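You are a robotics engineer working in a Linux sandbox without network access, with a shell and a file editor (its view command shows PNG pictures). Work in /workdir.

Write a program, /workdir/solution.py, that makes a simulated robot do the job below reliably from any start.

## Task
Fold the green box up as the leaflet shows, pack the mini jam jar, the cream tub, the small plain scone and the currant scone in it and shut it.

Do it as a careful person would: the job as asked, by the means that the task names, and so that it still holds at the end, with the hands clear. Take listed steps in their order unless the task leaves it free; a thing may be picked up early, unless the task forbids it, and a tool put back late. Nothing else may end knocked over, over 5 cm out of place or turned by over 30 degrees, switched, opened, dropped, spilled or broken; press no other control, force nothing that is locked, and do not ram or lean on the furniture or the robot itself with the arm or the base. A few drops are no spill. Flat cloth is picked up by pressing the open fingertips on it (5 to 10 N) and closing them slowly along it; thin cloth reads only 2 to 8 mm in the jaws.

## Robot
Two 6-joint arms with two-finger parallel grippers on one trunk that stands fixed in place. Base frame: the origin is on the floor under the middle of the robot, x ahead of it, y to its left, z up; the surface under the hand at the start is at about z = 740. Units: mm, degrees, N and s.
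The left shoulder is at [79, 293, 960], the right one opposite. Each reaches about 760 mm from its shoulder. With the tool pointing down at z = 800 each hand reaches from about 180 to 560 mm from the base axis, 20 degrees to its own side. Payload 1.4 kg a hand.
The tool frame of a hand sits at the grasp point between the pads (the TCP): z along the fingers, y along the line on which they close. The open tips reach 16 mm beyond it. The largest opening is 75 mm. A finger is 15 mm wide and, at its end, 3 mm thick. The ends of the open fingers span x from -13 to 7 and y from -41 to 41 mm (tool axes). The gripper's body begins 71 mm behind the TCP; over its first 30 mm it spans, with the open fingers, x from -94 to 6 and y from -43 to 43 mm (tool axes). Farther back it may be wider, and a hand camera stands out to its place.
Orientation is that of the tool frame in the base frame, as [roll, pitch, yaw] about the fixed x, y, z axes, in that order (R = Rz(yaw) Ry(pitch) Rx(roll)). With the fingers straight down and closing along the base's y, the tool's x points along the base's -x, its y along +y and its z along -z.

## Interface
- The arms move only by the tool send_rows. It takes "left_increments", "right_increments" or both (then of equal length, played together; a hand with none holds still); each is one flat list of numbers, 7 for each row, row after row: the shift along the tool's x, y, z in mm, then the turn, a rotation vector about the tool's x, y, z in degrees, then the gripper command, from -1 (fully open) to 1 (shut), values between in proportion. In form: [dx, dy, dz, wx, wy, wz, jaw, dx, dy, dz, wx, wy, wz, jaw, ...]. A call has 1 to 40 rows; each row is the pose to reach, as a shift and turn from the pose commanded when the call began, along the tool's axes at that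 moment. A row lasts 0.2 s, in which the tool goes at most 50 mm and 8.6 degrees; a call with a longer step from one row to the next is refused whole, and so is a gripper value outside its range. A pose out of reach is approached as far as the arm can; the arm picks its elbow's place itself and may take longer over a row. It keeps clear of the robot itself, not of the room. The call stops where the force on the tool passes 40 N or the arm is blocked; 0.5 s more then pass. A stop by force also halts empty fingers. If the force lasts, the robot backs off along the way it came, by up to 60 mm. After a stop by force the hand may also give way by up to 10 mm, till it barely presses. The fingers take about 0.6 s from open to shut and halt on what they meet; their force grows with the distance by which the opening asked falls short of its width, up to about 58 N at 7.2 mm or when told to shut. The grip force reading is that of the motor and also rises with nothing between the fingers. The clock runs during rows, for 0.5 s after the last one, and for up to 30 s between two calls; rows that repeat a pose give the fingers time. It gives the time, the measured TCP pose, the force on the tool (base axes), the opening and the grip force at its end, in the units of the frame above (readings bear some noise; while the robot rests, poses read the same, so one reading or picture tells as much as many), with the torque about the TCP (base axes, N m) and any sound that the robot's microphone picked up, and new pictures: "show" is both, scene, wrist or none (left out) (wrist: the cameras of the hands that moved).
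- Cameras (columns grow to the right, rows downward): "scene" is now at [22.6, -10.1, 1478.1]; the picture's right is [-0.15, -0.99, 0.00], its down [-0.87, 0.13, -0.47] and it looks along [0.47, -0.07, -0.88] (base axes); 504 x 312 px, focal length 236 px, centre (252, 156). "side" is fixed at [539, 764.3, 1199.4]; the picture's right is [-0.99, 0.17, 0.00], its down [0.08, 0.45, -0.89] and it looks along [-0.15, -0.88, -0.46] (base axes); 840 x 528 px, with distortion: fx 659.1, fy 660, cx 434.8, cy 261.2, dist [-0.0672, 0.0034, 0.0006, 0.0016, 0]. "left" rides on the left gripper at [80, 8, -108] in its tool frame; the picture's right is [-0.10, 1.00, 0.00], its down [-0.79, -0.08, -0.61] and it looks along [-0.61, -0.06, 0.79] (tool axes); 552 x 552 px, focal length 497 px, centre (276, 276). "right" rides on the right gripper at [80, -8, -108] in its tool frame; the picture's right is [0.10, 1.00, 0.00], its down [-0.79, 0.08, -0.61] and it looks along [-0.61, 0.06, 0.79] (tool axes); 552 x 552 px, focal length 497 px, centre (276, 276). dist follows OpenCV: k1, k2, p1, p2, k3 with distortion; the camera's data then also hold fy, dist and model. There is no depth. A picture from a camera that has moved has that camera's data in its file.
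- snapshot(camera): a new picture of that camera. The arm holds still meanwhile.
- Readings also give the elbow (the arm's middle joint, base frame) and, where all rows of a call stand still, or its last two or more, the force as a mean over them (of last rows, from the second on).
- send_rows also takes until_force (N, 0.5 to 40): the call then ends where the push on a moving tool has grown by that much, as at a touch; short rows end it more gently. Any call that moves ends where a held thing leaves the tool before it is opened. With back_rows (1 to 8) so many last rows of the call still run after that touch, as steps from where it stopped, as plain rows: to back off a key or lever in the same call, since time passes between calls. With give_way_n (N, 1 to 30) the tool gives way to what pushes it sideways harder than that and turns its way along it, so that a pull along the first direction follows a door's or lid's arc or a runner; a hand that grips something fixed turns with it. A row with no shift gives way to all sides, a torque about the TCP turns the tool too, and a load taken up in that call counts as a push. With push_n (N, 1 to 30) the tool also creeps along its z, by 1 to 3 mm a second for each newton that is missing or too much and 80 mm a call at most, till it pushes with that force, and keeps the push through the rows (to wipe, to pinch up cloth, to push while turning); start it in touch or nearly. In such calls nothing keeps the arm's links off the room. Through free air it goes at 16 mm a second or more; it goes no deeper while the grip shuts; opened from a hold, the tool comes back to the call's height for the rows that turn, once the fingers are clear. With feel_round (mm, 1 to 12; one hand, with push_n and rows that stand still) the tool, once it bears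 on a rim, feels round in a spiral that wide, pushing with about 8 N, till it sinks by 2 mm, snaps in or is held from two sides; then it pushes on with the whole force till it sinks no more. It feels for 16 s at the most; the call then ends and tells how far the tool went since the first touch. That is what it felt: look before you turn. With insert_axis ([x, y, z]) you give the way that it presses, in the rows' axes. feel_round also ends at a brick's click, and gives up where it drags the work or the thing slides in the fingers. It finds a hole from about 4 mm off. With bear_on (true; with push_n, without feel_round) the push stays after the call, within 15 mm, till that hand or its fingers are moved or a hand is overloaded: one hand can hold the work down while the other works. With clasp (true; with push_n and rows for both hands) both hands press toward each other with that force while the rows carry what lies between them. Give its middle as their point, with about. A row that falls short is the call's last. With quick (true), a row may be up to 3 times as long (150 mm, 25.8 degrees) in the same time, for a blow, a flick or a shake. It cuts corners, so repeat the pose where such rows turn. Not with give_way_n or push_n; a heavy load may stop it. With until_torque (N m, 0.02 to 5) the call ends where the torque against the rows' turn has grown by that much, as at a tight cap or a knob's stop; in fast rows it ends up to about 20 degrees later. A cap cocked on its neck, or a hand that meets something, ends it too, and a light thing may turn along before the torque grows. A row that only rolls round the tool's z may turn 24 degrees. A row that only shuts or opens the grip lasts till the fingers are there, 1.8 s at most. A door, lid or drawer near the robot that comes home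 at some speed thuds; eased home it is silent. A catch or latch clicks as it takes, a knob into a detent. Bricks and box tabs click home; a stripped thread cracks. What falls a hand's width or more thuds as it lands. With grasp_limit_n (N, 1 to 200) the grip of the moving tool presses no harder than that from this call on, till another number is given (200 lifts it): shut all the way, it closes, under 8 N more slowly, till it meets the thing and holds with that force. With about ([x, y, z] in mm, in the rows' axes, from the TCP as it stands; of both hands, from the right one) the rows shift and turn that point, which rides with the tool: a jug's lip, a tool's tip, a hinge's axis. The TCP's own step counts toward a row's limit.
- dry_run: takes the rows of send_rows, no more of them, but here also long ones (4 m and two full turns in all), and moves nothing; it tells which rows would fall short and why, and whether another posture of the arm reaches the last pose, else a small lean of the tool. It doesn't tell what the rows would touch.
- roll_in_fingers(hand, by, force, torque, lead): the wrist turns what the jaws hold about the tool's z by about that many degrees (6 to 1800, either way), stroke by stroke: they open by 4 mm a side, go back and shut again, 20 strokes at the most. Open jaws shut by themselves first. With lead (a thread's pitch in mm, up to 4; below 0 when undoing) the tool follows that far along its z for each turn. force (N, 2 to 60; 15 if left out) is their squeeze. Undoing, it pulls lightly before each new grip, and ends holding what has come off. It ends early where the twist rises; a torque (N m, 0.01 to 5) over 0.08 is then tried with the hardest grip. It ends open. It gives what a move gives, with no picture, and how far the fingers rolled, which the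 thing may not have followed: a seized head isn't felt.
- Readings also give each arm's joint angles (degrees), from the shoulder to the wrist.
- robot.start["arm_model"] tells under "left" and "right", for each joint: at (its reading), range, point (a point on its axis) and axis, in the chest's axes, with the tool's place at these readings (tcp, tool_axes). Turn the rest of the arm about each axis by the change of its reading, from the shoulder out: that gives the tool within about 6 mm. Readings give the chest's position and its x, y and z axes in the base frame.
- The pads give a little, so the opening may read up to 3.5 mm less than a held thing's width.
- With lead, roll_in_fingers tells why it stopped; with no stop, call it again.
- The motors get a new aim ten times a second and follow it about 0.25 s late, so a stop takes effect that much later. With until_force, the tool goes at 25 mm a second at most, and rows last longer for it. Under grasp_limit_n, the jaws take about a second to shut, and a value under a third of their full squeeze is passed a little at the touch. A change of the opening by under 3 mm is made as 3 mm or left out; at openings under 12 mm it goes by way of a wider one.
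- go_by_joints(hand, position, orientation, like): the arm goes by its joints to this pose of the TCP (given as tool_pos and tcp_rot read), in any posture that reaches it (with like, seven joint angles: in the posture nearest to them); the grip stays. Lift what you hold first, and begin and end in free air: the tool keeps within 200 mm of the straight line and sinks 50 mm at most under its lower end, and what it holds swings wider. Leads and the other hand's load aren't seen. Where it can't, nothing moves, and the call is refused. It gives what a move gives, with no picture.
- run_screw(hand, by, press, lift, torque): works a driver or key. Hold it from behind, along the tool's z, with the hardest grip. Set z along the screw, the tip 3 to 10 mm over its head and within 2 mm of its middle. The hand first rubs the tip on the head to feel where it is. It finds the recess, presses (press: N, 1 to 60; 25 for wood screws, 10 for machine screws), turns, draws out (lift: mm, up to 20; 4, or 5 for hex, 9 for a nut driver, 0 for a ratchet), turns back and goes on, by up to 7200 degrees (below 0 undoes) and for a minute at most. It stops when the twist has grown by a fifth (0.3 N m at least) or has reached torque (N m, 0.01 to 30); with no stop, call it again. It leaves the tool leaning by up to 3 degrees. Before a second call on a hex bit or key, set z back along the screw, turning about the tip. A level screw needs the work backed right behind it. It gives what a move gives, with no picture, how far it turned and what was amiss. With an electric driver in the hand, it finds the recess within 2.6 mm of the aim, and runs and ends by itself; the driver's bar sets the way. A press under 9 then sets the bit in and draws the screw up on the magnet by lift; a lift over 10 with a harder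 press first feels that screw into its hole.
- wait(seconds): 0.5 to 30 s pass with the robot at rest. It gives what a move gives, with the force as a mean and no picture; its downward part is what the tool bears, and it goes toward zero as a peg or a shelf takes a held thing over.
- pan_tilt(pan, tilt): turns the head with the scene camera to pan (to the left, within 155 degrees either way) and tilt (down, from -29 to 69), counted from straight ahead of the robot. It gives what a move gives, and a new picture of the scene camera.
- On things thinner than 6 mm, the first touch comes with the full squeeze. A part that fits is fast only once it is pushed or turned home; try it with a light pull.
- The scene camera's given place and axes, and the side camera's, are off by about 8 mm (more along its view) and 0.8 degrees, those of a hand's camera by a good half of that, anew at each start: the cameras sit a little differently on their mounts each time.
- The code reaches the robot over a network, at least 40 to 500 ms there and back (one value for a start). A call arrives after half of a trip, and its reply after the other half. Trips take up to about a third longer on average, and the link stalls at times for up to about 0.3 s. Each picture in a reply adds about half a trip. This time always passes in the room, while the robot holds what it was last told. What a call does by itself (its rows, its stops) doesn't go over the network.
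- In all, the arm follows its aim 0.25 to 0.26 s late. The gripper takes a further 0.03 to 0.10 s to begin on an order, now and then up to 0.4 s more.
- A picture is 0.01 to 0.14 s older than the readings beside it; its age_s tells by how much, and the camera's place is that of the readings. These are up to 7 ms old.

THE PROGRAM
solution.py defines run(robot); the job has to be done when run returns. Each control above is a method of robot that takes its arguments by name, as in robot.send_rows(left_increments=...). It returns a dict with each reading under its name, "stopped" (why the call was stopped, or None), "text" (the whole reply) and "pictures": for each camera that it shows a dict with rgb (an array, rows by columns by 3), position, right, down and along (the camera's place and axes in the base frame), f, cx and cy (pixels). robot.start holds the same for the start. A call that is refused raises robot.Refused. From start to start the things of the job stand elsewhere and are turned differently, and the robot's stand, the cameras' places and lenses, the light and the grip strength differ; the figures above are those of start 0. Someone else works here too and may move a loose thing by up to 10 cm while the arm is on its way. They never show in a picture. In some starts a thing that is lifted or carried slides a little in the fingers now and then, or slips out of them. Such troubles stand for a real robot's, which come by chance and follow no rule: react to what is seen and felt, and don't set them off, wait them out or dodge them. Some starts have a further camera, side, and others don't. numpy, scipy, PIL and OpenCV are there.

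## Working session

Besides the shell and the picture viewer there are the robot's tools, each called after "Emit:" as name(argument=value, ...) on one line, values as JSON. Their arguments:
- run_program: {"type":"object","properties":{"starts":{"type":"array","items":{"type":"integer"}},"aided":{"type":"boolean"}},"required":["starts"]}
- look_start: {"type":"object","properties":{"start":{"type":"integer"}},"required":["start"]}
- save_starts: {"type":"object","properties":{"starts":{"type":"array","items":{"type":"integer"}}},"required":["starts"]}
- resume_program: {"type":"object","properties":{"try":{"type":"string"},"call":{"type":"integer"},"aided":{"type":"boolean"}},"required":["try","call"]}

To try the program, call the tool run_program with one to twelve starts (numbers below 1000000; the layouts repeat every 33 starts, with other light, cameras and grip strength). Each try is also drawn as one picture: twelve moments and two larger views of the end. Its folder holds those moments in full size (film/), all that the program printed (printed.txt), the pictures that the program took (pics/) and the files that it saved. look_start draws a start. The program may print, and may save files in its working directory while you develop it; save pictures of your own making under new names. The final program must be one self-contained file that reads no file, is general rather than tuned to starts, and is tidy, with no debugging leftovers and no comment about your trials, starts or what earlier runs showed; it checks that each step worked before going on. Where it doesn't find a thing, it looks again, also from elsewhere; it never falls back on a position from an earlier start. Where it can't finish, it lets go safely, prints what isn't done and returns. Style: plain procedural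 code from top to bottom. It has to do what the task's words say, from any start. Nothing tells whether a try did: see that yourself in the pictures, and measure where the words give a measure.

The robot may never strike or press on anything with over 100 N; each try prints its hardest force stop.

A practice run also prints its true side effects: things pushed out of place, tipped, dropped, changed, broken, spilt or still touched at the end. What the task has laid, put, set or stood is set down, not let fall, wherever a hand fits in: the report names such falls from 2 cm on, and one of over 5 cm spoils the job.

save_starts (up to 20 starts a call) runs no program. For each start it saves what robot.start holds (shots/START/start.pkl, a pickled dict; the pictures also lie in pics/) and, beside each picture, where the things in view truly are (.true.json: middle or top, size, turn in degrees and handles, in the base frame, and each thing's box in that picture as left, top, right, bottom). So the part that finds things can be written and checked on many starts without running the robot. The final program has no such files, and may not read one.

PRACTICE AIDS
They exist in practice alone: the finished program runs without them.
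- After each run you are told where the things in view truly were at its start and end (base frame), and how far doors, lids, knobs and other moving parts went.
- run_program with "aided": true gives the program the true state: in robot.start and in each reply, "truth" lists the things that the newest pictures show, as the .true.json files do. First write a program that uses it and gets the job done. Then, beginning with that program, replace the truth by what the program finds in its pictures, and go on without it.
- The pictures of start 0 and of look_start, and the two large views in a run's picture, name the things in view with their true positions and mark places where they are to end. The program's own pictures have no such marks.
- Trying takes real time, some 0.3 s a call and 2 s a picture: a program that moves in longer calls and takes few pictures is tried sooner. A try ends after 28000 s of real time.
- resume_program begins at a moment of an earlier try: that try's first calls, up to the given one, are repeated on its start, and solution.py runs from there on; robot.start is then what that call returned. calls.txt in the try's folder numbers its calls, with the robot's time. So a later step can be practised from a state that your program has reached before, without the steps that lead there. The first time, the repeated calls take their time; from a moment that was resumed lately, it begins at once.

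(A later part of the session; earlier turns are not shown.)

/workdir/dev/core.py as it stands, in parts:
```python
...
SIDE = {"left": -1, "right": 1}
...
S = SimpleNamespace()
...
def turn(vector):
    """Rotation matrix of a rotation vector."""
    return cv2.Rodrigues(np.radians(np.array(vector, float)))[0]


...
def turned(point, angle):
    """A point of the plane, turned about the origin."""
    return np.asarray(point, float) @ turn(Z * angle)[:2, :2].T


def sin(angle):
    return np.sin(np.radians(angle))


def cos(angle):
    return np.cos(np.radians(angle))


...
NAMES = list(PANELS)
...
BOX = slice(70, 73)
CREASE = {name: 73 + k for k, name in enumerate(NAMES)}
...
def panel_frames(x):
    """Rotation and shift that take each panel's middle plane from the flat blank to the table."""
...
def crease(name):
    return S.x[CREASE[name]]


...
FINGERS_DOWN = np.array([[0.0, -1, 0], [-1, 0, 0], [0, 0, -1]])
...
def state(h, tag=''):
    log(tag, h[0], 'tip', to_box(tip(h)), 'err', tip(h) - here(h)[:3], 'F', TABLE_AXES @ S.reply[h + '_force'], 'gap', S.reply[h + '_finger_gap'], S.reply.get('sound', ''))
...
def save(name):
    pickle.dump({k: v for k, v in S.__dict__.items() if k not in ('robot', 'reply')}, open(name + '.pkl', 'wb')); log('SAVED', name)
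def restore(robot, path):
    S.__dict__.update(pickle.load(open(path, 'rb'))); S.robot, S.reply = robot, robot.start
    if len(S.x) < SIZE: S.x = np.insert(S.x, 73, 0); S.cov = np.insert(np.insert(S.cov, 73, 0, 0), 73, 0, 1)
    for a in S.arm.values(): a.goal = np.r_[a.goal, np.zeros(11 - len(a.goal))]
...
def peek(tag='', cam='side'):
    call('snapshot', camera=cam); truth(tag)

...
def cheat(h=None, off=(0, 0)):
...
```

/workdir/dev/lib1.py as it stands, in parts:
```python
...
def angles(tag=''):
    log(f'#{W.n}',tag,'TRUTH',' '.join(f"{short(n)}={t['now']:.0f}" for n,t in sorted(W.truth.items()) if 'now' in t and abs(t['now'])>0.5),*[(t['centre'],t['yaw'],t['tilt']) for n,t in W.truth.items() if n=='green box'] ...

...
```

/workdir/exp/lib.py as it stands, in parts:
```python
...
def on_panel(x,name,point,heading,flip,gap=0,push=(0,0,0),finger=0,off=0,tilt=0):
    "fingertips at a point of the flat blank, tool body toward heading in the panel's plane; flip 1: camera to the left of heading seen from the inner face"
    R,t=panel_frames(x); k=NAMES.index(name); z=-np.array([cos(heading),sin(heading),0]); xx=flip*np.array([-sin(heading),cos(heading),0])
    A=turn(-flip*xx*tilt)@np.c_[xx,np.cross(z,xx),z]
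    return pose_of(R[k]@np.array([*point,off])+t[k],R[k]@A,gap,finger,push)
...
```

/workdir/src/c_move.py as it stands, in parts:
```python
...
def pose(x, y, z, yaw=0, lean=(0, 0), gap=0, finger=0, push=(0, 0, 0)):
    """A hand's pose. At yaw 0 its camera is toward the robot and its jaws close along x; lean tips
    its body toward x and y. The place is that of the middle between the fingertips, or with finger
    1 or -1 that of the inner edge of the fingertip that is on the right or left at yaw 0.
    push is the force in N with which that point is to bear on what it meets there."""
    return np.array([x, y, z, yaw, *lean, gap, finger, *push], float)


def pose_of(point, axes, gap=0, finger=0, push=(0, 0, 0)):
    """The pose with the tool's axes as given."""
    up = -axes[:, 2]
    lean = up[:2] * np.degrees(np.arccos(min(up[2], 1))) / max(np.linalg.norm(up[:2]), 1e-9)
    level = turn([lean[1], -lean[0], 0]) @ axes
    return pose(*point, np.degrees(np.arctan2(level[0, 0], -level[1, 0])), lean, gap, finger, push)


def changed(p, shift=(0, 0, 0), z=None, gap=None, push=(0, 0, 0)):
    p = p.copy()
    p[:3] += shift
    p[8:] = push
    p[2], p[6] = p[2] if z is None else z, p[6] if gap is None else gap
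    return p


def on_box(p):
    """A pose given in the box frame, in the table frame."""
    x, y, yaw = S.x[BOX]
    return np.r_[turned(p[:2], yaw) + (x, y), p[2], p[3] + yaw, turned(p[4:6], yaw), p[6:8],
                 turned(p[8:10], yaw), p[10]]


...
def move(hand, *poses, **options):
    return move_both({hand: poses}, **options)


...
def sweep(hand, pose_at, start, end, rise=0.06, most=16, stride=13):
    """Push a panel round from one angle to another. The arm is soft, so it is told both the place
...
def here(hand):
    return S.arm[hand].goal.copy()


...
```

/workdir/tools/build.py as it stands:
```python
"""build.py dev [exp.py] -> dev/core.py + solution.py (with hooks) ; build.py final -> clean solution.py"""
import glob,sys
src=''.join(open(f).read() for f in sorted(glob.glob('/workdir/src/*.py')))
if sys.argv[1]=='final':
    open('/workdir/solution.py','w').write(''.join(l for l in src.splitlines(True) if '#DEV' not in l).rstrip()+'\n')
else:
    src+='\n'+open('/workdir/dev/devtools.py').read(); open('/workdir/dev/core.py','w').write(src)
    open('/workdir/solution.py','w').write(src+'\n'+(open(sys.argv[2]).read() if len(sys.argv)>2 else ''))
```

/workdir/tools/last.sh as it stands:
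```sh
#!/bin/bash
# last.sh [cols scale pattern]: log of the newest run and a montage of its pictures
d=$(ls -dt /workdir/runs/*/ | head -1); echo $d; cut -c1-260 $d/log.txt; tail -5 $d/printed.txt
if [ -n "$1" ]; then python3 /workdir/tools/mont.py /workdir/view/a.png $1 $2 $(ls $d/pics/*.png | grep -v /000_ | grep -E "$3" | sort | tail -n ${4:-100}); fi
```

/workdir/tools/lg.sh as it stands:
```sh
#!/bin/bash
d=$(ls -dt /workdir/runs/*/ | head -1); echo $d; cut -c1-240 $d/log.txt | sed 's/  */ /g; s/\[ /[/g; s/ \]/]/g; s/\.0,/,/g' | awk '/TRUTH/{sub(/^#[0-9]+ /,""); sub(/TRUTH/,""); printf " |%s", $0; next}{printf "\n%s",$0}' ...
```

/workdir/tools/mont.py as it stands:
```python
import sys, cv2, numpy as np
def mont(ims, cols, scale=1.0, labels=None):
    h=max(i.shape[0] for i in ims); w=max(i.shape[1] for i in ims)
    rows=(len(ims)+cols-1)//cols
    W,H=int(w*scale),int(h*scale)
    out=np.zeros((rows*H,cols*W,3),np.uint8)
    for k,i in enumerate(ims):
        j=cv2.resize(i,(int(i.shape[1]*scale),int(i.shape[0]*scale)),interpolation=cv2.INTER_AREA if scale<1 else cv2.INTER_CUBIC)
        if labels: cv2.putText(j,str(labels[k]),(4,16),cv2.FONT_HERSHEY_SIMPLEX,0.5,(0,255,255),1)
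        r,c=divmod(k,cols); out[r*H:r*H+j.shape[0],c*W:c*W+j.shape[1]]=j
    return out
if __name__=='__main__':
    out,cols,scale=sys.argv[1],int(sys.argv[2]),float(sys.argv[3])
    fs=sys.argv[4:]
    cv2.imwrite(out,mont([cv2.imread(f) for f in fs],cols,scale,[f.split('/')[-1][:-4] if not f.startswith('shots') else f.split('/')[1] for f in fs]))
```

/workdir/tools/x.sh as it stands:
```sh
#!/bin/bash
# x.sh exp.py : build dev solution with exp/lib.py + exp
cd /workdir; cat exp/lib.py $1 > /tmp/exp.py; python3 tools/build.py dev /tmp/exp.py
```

```bash
cd /workdir
cat >> exp/lib.py <<'E'
def with_creases(**angles):
    x=S.x.copy()
    for k,v in angles.items(): x[CREASE[k.replace('_',' ')]]=v
    return x
def at(x,name,point,off=0):
    R,t=panel_frames(x); k=NAMES.index(name); return R[k]@np.array([*point,off])+t[k],R[k]
def touch(x,name,point,off,yaw,lean,force=0,gap=0,finger=0):
    place,R=at(x,name,point,off); b=x[BOX][2]
    return pose(*place,yaw+b,turned(lean,b),gap,finger,R[:,2]*force)
def front_grip(hand,angle,gap=0,F=0):
    s=SIDE[hand]; return on_panel(with_creases(front=angle,floor=0),'front',(s*58,-100),-90+s*18,s,gap,(0,0,-F))
def grip_front(hand):
    s=SIDE[hand]; a=crease('front'); p=on_panel(S.x,'front',(s*58,-100),-90+s*18,s,40)
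    move(hand,changed(p,(s*10,-10,60)),p,step=20); move(hand,*[changed(p,gap=0)]*4); state(hand,'grip')
    move(hand,front_grip(hand,88,0,6),step=10); S.x[CREASE['floor']]=0; S.x[CREASE['front']]=88; state(hand,'down')
def ungrip(hand,up=(0,0,60),gap=40):
    p=changed(here(hand),gap=gap); move(hand,p,p,p,changed(p,up),step=20)
def front_ear(hand,a0):
    s=SIDE[hand]; n=hand+' front ear'
    P=lambda a,F=0,r=42: touch(with_creases(**{n:a}),n,(s*(99.6+r),-103),-5,s*np.interp(a,(0,170),(-20,15)),(s*12,-8),F)
    move(hand,changed(P(a0-25),z=120),P(a0-25),step=25)
    move(hand,*[P(a,np.clip((a-a0)/70,0,2.5)) for a in np.arange(a0-20,170,15)],P(172,2.5),P(172,2.5),step=14); state(hand,'flat'); peek('',hand)
    move(hand,P(150,1),P(120,0),P(90),changed(P(85),z=110),step=20); peek('rel',hand)
def back_ear(hand):
    s=SIDE[hand]; n=hand+' back ear'; w=crease('back')
    P=lambda a,F=0: touch(with_creases(**{n:a}),n,(s*(99.6+np.interp(a,(0,50),(47,42))),100),np.interp(a,(0,40),(-8,-3)),s*np.interp(a,(0,170),(0,20)),(s*np.interp(a,(0,60,120),(50,38,18)),-10),F)
    a=P(0); a[2]=max(a[2],3)
    move(hand,changed(a,(s*30,0,100)),changed(a,(s*25,0,10)),changed(a,(s*15,0,0)),a,step=20); state(hand,'under'); peek('',hand)
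    move(hand,*[P(a,a/70) for a in np.arange(15,170,15)],P(172,3),P(172,3),step=14); state(hand,'flat'); peek('',hand)
    move(hand,P(150,1),P(120,0),P(90),changed(P(85),(s*10,0,60)),step=20); peek('rel',hand)
E
cat > exp/e5.py <<'E'
def run(robot):
    restore(robot,'/workdir/runs/044_start2/b.pkl'); cheat()
    move('left',pose(-170,380,130,0,(-15,0),0)); move('right',changed(here('right'),z=150))
    grip_front('right'); cheat()
    front_ear('left',-37); back_ear('left'); cheat(); save('a')
    move('left',changed(here('left'),(0,-60,30)))
    grip_front('left'); ungrip('right'); move('right',changed(here('right'),(70,0,20),gap=0)); cheat()
    front_ear('right',-37); cheat(); save('b')
E
tools/x.sh exp/e5.py && python3 dev/fake.py
```

```text
ARMS 172 -20
ARMS 173 -20
ARMS 174 -13
ARMS 175 -13
fake ok 181
```

```bash
cd /workdir; python3 - <<'E'
p='/workdir/exp/e5.py'; s=open(p).read()
s=s.replace("""    grip_front('left'); ungrip('right'); move('right',changed(here('right'),(70,0,20),gap=0)); cheat()""","""    ungrip('right'); move('right',changed(here('right'),(90,0,20),gap=0)); cheat(); grip_front('left'); cheat()""")
s=s.replace("(0,-60,30)","(-60,-60,30)")
open(p,'w').write(s)
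E
tools/x.sh exp/e5.py && python3 dev/fake.py
```

```text
fake ok 181
```

Emit:
resume_program(try="044_start2", call=154, aided=true)

```text
start 2: the program ran to its end; ended at 320 s after 33 calls; force stops 0; side effects: tea box front is still touched; picture: runs/045_start2/film.png
truly, at the start (base frame, mm): green box middle [388.0, -44.0, 742.0], turned -90.0 degrees; mini jam jar middle [568.0, -282.0, 761.0], turned -25.0 degrees; green box inside top [392.0, -44.0, 743.0], turned -90.0 degrees; cream tub middle [515.0, -431.0, 757.0], turned -10.0 degrees; small plain scone middle [658.0, 192.0, 758.0], turned 87.0 degrees; currant scone middle [363.0, 282.0, 758.0], turned 44.0 degrees; green box right front ear middle [295.0, -171.0, 742.0], turned to -0.0 degrees (shut 90.0, open 0.0); green box left front ear middle [295.0, 84.0, 742.0], turned to -0.0 degrees (shut 90.0, open 0.0); green box right outer wall middle [389.0, -180.0, 742.0], turned to 0.0 degrees (shut 90.0, open 0.0); green box right wall top middle [389.0, -216.0, 742.0], turned to -0.0 degrees (shut 90.0, open 0.0); green box right inner wall middle [389.0, -252.0, 742.0], turned to -0.0 degrees (shut 90.0, open 0.0); green box front wall middle [294.0, -44.0, 742.0], turned to -0.0 degrees (shut 90.0, open 0.0); green box left outer wall middle [388.0, 93.0, 742.0], turned to 0.0 degrees (shut 90.0, open 0.0); green box right back ear middle [482.0, -171.0, 742.0], turned to -0.0 degrees (shut 90.0, open 0.0); green box left wall top middle [388.0, 129.0, 742.0], turned to -0.0 degrees (shut 90.0, open 0.0); green box left inner wall middle [388.0, 165.0, 742.0], turned to -0.0 degrees (shut 90.0, open 0.0)
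truly, at the end (base frame, mm): green box middle [380.0, -31.0, 741.0], turned -90.0 degrees; mini jam jar middle [579.0, -227.0, 761.0], turned -31.0 degrees; green box inside top [384.0, -31.0, 743.0], turned -90.0 degrees; cream tub middle [515.0, -431.0, 757.0], turned -10.0 degrees; small plain scone middle [658.0, 192.0, 758.0], turned 87.0 degrees; currant scone middle [363.0, 282.0, 758.0], turned 44.0 degrees; green box left front ear middle [346.0, 67.0, 774.0], turned to 95.2 degrees (shut 90.0, open 0.0); green box front wall middle [317.0, -30.0, 774.0], turned to 88.3 degrees (shut 90.0, open 0.0); green box right front ear middle [344.0, -128.0, 774.0], turned to 94.9 degrees (shut 90.0, open 0.0); green box left outer wall middle [381.0, 106.0, 742.0], turned to 0.3 degrees (shut 90.0, open 0.0); green box right outer wall middle [379.0, -167.0, 742.0], turned to 0.3 degrees (shut 90.0, open 0.0); green box right wall top middle [379.0, -204.0, 742.0], turned to 1.0 degrees (shut 90.0, open 0.0); green box left wall top middle [381.0, 142.0, 742.0], turned to -0.0 degrees (shut 90.0, open 0.0); green box right back ear middle [463.0, -132.0, 777.0], turned to 89.5 degrees (shut 90.0, open 0.0); green box left back ear middle [465.0, 68.0, 777.0], turned to 91.0 degrees (shut 90.0, open 0.0); green box right inner wall middle [378.0, -239.0, 743.0], turned to -0.0 degrees (shut 90.0, open 0.0)
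truly, parts that move: green box right front ear turns from 90 (shut) to 0 (open) degrees: -0 at the start, -74.5 to 172 on the way, 94.9 at the end; green box left front ear turns from 90 (shut) to 0 (open) degrees: -0 at the start, -74.5 to 172 on the way, 95.2 at the end; green box right outer wall turns from 90 (shut) to 0 (open) degrees: 0 at the start, -0.3 to 0.3 on the way, 0.3 at the end; green box right wall top turns from 90 (shut) to 0 (open) degrees: -0 at the start, -0 to 1.2 on the way, 1 at the end; green box right inner wall turns from 90 (shut) to 0 (open) degrees: -0 at the start, -0 to -0 on the way, -0 at the end; green box front wall turns from 90 (shut) to 0 (open) degrees: -0 at the start, -0 to 160.2 on the way, 88.3 at the end; green box left outer wall turns from 90 (shut) to 0 (open) degrees: 0 at the start, 0 to 0.5 on the way, 0.3 at the end; green box right back ear turns from 90 (shut) to 0 (open) degrees: -0 at the start, -0 to 89.5 on the way, 89.5 at the end
```

```bash
cd /workdir; tools/lg.sh; tools/last.sh 4 0.6 'left|right' 8 >/dev/null
```

```text
/workdir/runs/045_start2/
 |cheat  Ba=18 Fr=88 lFrEa=-37 rBaEa=90 rFrEa=-37 rTo=1 (30, 409, 761, 1, 19)
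#159 grip r tip [59. -44.8 77.2] err [1. -1.4 -1.1] F [1.5 0.1 1.2] gap 2.2 
#160 down r tip [59.7 -65. 39.4] err [1.8 -2.1 -0.6] F [-1.3 4.2 3.6] gap 2.2  |cheat  Fr=88 lFrEa=-37 rBaEa=90 rFrEa=-37 rTo=1 (31, 393, 741, 1, 0)
#163 flat l tip [-72.2 -44. 44.4] err [-13.6 7.7 1.1] F [-3.2 6.2 1.3] gap 0.0  | Fr=88 lFrEa=172 rBaEa=90 rFrEa=-37 rTo=1 (30, 392, 742, 2, 0) |rel  Fr=88 lFrEa=95 rBaEa=90 rFrEa=-37 rTo=1 (30, 392, 741, 2, 0)
#167 under l tip [-157.2 104.7 5.5] err [-10.7 3.9 -0.6] F [-3.1 2.4 -0.2] gap 0.0  | Fr=89 lBaEa=-1 lFrEa=95 rFrEa=-37 rTo=1 (32, 391, 741, 1, 0)
#169 flat l tip [-58.4 99. 19.7] err [-0.1 3.7 -2.4] F [-1.5 -2.2 1.5] gap 0.0  | Ba=14 Fr=89 lBaEa=169 lFrEa=95 rFrEa=-37 rTo=1 (33, 391, 741, 0, 0) |rel  Fr=89 lBaEa=91 lFrEa=95 rBaEa=90 rFrEa=-37 rTo=1 (33, 391, 741, 0, 0) |cheat  Fr=89 lBaEa=91 lFrEa=95 rBaEa=90 rFrEa=-37 rTo=1 (33, 391, 741, 0, 0)
#173 SAVED a |cheat  Fr=89 lBaEa=91 lFrEa=95 rFrEa=-37 rTo=1 (33, 394, 758, 0, 15)
#179 grip l tip [-56.7 -48.3 70.9] err [1.3 -0.1 0.2] F [-0.4 -0.4 2.] gap 2.2 
#180 down l tip [-60.6 -64.3 37.2] err [-2.6 -1.5 -2.8] F [1.6 3.1 5.8] gap 2.2  |cheat  Fr=88 lBaEa=91 lFrEa=95 rFrEa=-37 rTo=1 (30, 381, 741, 0, 0)
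#183 flat r tip [67.9 -42.3 43.9] err [9.2 9.7 0.5] F [2.6 6.3 0.7] gap 0.0  | Fr=88 lBaEa=91 lFrEa=95 rBaEa=90 rFrEa=172 rTo=1 (31, 380, 741, 0, 0) |rel  Fr=88 lBaEa=91 lFrEa=95 rBaEa=90 rFrEa=95 rTo=1 (31, 380, 741, 0, 0) |cheat  Fr=88 lBaEa=91 lFrEa=95 rBaEa=90 rFrEa=95 rTo=1 (31, 380, 741, 0, 0)
#187 SAVED b
```

```bash
cd /workdir
cat >> exp/lib.py <<'E'
def ear_grip(hand,th,lean,gap=0,F=0,v=40,u=28,dz=0):
    return on_box(pose(SIDE[hand]*99.6,61.5+v*cos(th)-u*sin(th),1.5+v*sin(th)+u*cos(th)+dz,0,(0,lean),gap,push=(0,0,-F)))
def side_pose(hand,x,z,lam,gap=0,y=-5,pitch=25,push=(0,0)):
    "outer fingertip at x (outward) and z; tool rolled outward by lam; push (inward, up)"
    s=SIDE[hand]; A=turn(Y*s*lam)@turn(X*pitch)@FINGERS_DOWN
    return on_box(pose_of((s*x,y,z),A,gap,s,(-s*push[0],0,push[1])))
E
cat > exp/e5.py <<'E'
def run(robot):
    restore(robot,'/workdir/runs/045_start2/b.pkl'); cheat(); h='right'
    def stroke(a,b,l0,after=None):
        P=lambda th,gap=0,F=0: ear_grip(h,th,l0-(th-a),gap,F)
        move(h,changed(P(a,36),(0,-15,60)),P(a,36),step=20); move(h,*[P(a)]*4); state(h,'grasp')
        if after: after()
        move(h,*[P(t,0,4) for t in np.linspace(a,b,5)[1:]],step=10,spin=5); state(h,b); peek('',h)
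        return P
    P=stroke(15,70,3); move(h,P(36,0,2),step=10); ungrip(h,(0,-15,50)); cheat()
    def free(): ungrip('left',(-20,0,70)); move('left',changed(here('left'),(-90,0,0)))
    P=stroke(34,88,2,free); cheat(); save('a')
    move(h,changed(P(88),(0,0,36)),step=10); peek('lifted')
    g='left'
    move(g,side_pose(g,250,90,50,y=20,pitch=10),side_pose(g,250,8,50,y=20,pitch=10),side_pose(g,222,4,50,y=20,pitch=10),step=20); state(g,'under'); peek()
    move(h,P(88,0,10),step=10); peek('down'); save('b')
    move(g,side_pose(g,185,14,55,y=10,pitch=15,push=(1,0)),side_pose(g,150,25,55,push=(1.5,0)),step=12); state(g,'slid'); peek()
    move(g,*[side_pose(g,103.3+46*cos(a)+5*sin(a),1.5+46*sin(a)-5*cos(a),55,push=(a/30*sin(a),a/30*cos(a))) for a in (45,60,75,90)],step=12); state(g,'raised'); peek(); save('c')
    for lam,gap,x in ((55,25,112),(55,75,105),(40,66,105),(25,55,105),(10,45,105),(0,32,105),(0,16,105)):
        move(g,side_pose(g,x,44,lam,gap,push=(4,0)),step=12,spin=4); state(g,(lam,gap)); peek('',g)
    move(g,*[side_pose(g,105,44,0,0,push=(3,0))]*3); state(g,'pinch'); peek(); save('d')
    ungrip(g,(0,-20,60),30); peek('rel'); save('e')
E
tools/x.sh exp/e5.py && python3 dev/fake.py; grep -n "def state" -A2 dev/devtools.py
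```

```text
fake ok 227
17:def state(h, tag=''):
18-    log(tag, h[0], 'tip', to_box(tip(h)), 'err', tip(h) - here(h)[:3], 'F', TABLE_AXES @ S.reply[h + '_force'], 'gap', S.reply[h + '_finger_gap'], S.reply.get('sound', ''))
19-def show_fit(shot, pixels, met, change, prior):
```

Emit:
resume_program(try="045_start2", call=187, aided=true)

```text
start 2: the program ran to its end; ended at 386 s after 43 calls; force stops 1, the hardest at 40 N; side effects: tea box right back ear is still touched; tea box left inner is still touched; picture: runs/046_start2/film.png
truly, at the start (base frame, mm): green box middle [388.0, -44.0, 742.0], turned -90.0 degrees; mini jam jar middle [568.0, -282.0, 761.0], turned -25.0 degrees; green box inside top [392.0, -44.0, 743.0], turned -90.0 degrees; cream tub middle [515.0, -431.0, 757.0], turned -10.0 degrees; small plain scone middle [658.0, 192.0, 758.0], turned 87.0 degrees; currant scone middle [363.0, 282.0, 758.0], turned 44.0 degrees; green box right front ear middle [295.0, -171.0, 742.0], turned to -0.0 degrees (shut 90.0, open 0.0); green box left front ear middle [295.0, 84.0, 742.0], turned to -0.0 degrees (shut 90.0, open 0.0); green box right outer wall middle [389.0, -180.0, 742.0], turned to 0.0 degrees (shut 90.0, open 0.0); green box right wall top middle [389.0, -216.0, 742.0], turned to -0.0 degrees (shut 90.0, open 0.0); green box right inner wall middle [389.0, -252.0, 742.0], turned to -0.0 degrees (shut 90.0, open 0.0); green box front wall middle [294.0, -44.0, 742.0], turned to -0.0 degrees (shut 90.0, open 0.0); green box left outer wall middle [388.0, 93.0, 742.0], turned to 0.0 degrees (shut 90.0, open 0.0); green box right back ear middle [482.0, -171.0, 742.0], turned to -0.0 degrees (shut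 90.0, open 0.0); green box left wall top middle [388.0, 129.0, 742.0], turned to -0.0 degrees (shut 90.0, open 0.0); green box left inner wall middle [388.0, 165.0, 742.0], turned to -0.0 degrees (shut 90.0, open 0.0)
truly, at the end (base frame, mm): green box middle [354.0, -72.0, 741.0], turned -82.0 degrees; mini jam jar middle [579.0, -227.0, 761.0], turned -31.0 degrees; green box inside top [358.0, -71.0, 743.0], turned -82.0 degrees; cream tub middle [515.0, -431.0, 757.0], turned -10.0 degrees; small plain scone middle [658.0, 192.0, 758.0], turned 87.0 degrees; currant scone middle [341.0, 270.0, 758.0], turned 28.0 degrees; green box left inner wall middle [338.0, 43.0, 833.0], turned to 8.9 degrees (shut 90.0, open 0.0); green box left wall top middle [336.0, 61.0, 802.0], turned to 52.7 degrees (shut 90.0, open 0.0); green box right front ear middle [333.0, -174.0, 774.0], turned to 94.4 degrees (shut 90.0, open 0.0); green box right outer wall middle [374.0, -207.0, 742.0], turned to 0.2 degrees (shut 90.0, open 0.0); green box left lid wing middle [413.0, 52.0, 868.0], turned to 23.0 degrees (shut 90.0, open 0.0); green box left outer wall middle [338.0, 47.0, 770.0], turned to 60.6 degrees (shut 90.0, open 0.0); green box left back ear middle [379.0, 32.0, 777.0], turned to 91.0 degrees (shut 90.0, open 0.0); green box right wall top middle [379.0, -243.0, 742.0], turned to 0.9 degrees (shut 90.0, open 0.0); green box back wall middle [420.0, -62.0, 774.0], turned to 80.9 degrees (shut 90.0, open 0.0); green box right lid wing middle [455.0, -175.0, 866.0], turned to 0.0 degrees (shut 90.0, open 0.0)
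truly, parts that move: green box right front ear turns from 90 (shut) to 0 (open) degrees: -0 at the start, -36.7 to 172 on the way, 94.4 at the end; green box left front ear turns from 90 (shut) to 0 (open) degrees: -0 at the start, -36.7 to 172 on the way, 94.7 at the end; green box right outer wall turns from 90 (shut) to 0 (open) degrees: 0 at the start, 0 to 1.8 on the way, 0.2 at the end; green box right wall top turns from 90 (shut) to 0 (open) degrees: -0 at the start, -0 to 1.2 on the way, 0.9 at the end; green box right inner wall turns from 90 (shut) to 0 (open) degrees: -0 at the start, -0 to -0 on the way, -0 at the end; green box front wall turns from 90 (shut) to 0 (open) degrees: -0 at the start, -0 to 89.1 on the way, 88.2 at the end; green box left outer wall turns from 90 (shut) to 0 (open) degrees: 0 at the start, 0 to 90.5 on the way, 60.6 at the end; green box right back ear turns from 90 (shut) to 0 (open) degrees: -0 at the start, -0 to 108.2 on the way, 103.9 at the end
```

```bash
cd /workdir; tools/lg.sh | sed 's/[lr]FrEa=9[0-9]//g; s/[lr]BaEa=9[0-9]//g; s/  */ /g'; grep -i -E "click|thud" runs/046_start2/calls.txt | head; tools/last.sh 3 0.7 'side' 6 >/dev/null
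```

```text
/workdir/runs/046_start2/
 |cheat Fr=88 rTo=1 (31, 380, 741, 0, 0)
#190 grasp r tip [98.2 96.3 43.9] err [-1.4 3.4 5.] F [-0.2 -2.7 1.9] gap 2.0 
#191 70 r tip [97.7 50.7 48.9] err [-1.9 1.8 0.2] F [-0.1 2.7 5.3] gap 2.0 | Ba=70 Fr=88 rBaEa=89 rTo=1 (31, 380, 741, 0, 0) |cheat Fr=88 rBaEa=89 rTo=1 (31, 380, 741, 0, 0)
#197 grasp r tip [98. 79.1 50.5] err [-1.6 0.1 3.4] F [1.1 -4.2 0.1] gap 2.2 
#200 88 r tip [100.5 31.5 39.] err [0.9 -3.4 -3.4] F [0.5 -0.1 6.1] gap 2.0 | Ba=81 Fr=88 rBaEa=87 rTo=1 (31, 378, 741, -2, 0) |cheat Ba=81 Fr=88 rBaEa=87 rTo=1 (31, 378, 741, -2, 0)
#202 SAVED a |lifted Ba=63 rBaEa=87 rTo=1 (32, 380, 762, -4, 19)
#205 under l tip [-226.2 19.4 2.6] err [-4.2 -0.4 -1.4] F [-3.6 -0.2 0.4] gap 0.0 | Ba=63 lIn=-1 lTo=-1 rTo=1 (38, 380, 763, -2, 19) |down Ba=80 Fr=88 lIn=2 lOu=4 lTo=3 rBaEa=88 rTo=1 (39, 372, 742, -5, 0)
#208 SAVED b
#209 STOP stopped in row 4 (left hand): the force on the tool passed its limit at 40 N (the readings are from after the stop); the commanded pose is now the measured one []
#209 slid l tip [-215.9 18.4 5.] err [0. 0. 0.] F [-0.4 0.3 -0.6] gap 0.0 | Ba=80 Fr=88 lIn=2 lOu=3 lTo=2 rTo=1 (52, 378, 744, -3, 2)
#211 raised l tip [-106.1 -10. 44.] err [2. -5.1 -3.5] F [-3. 0.2 -3.8] gap 0.0 | Ba=81 lIn=3 lOu=48 lTo=6 rBaEa=107 rOu=1 rTo=1 (76, 352, 743, 10, 1)
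#212 SAVED c
#213 (55, 25) l tip [-106.9 -13.7 39.7] err [4.8 -8.8 -4.3] F [-1.4 -1.6 -4.] gap 24.8 | Ba=82 lIn=3 lOu=65 lTo=6 rBaEa=108 rOu=2 rTo=1 (75, 349, 745, 12, 2)
#215 (55, 75) l tip [-94.6 -8.6 49.6] err [10.2 -4. 5.6] F [-1.3 -0.4 -1.9] gap 74.7 | Ba=81 lIn=5 lOu=90 lTo=10 rBaEa=108 rOu=1 rTo=1 (75, 350, 744, 12, 1)
#217 (40, 66) l tip [-88.4 -2.9 53.8] err [16.6 1.5 9.8] F [-2.3 -0.7 -1.3] gap 65.7 | Ba=81 lIn=15 lWi=-1 lOu=90 lTo=25 rBaEa=107 rOu=1 rTo=1 (77, 351, 741, 11, 0)
#219 (25, 55) l tip [-80.2 1. 57.7] err [25. 5.1 13.7] F [-3.3 -3. 5.8] gap 54.9 | Ba=81 lIn=16 lWi=-1 lOu=90 lTo=50 rBaEa=106 rTo=1 (77, 351, 741, 11, 0)
#221 (10, 45) l tip [-83. 9.4 59.3] err [22.5 13.7 15.3] F [-8.2 -3.9 5.1] gap 45.7 | Ba=81 lIn=19 lWi=7 lOu=82 lTo=80 rBaEa=104 rTo=1 (77, 358, 741, 6, 0)
#223 (0, 32) l tip [-75.3 19. 67.1] err [30.5 23. 23.1] F [-6.3 -4.1 7.] gap 32.9 | Ba=81 lBaEa=89 lIn=21 lWi=44 lOu=80 lTo=79 rBaEa=101 rTo=1 (75, 365, 741, 2, 0)
#225 (0, 16) l tip [-69.4 19.4 69.2] err [36.4 23.1 25.2] F [0.3 0.4 6.9] gap 16.9 | Ba=81 lBaEa=88 lIn=18 lWi=52 lOu=82 lTo=80 rBaEa=101 rTo=1 (75, 366, 741, 2, 0)
#227 pinch l tip [-76. 20.9 69.8] err [29.9 24.9 25.8] F [0.6 1. 6.1] gap 0.0 | Ba=81 lBaEa=85 lIn=12 lWi=25 lOu=69 lTo=89 rBaEa=100 rTo=1 (74, 367, 742, 1, 0)
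#228 SAVED d |rel Ba=81 lIn=9 lWi=23 lOu=61 lTo=53 rBaEa=104 rTo=1 (72, 354, 741, 8, 0)
#230 SAVED e
```

```bash
cd /workdir; ls; wc -l src/*.py exp/*.py dev/*.py tools/*
```

```text
dev
exp
pics
runs
shots
solution.py
src
start0
tools
view
    53 src/a_base.py
   212 src/b_model.py
   196 src/c_move.py
   239 src/d_see.py
    29 exp/e1.py
    12 exp/e2.py
    16 exp/e3.py
    18 exp/e4.py
    21 exp/e5.py
    18 exp/e6.py
    84 exp/lib.py
    19 dev/body.py
   795 dev/core.py
    94 dev/devtools.py
    21 dev/fake.py
    26 dev/kin.py
    63 dev/lib0.py
    93 dev/lib1.py
    50 dev/vis0.py
     8 tools/build.py
    40 tools/cal.py
    14 tools/cal2.py
    44 tools/cal3.py
    21 tools/fitall.py
    17 tools/geo.py
    16 tools/kp.py
     4 tools/last.sh
     2 tools/lg.sh
    15 tools/mont.py
    32 tools/outl.py
    14 tools/t.py
    14 tools/top.py
     3 tools/x.sh
  2303 total
```

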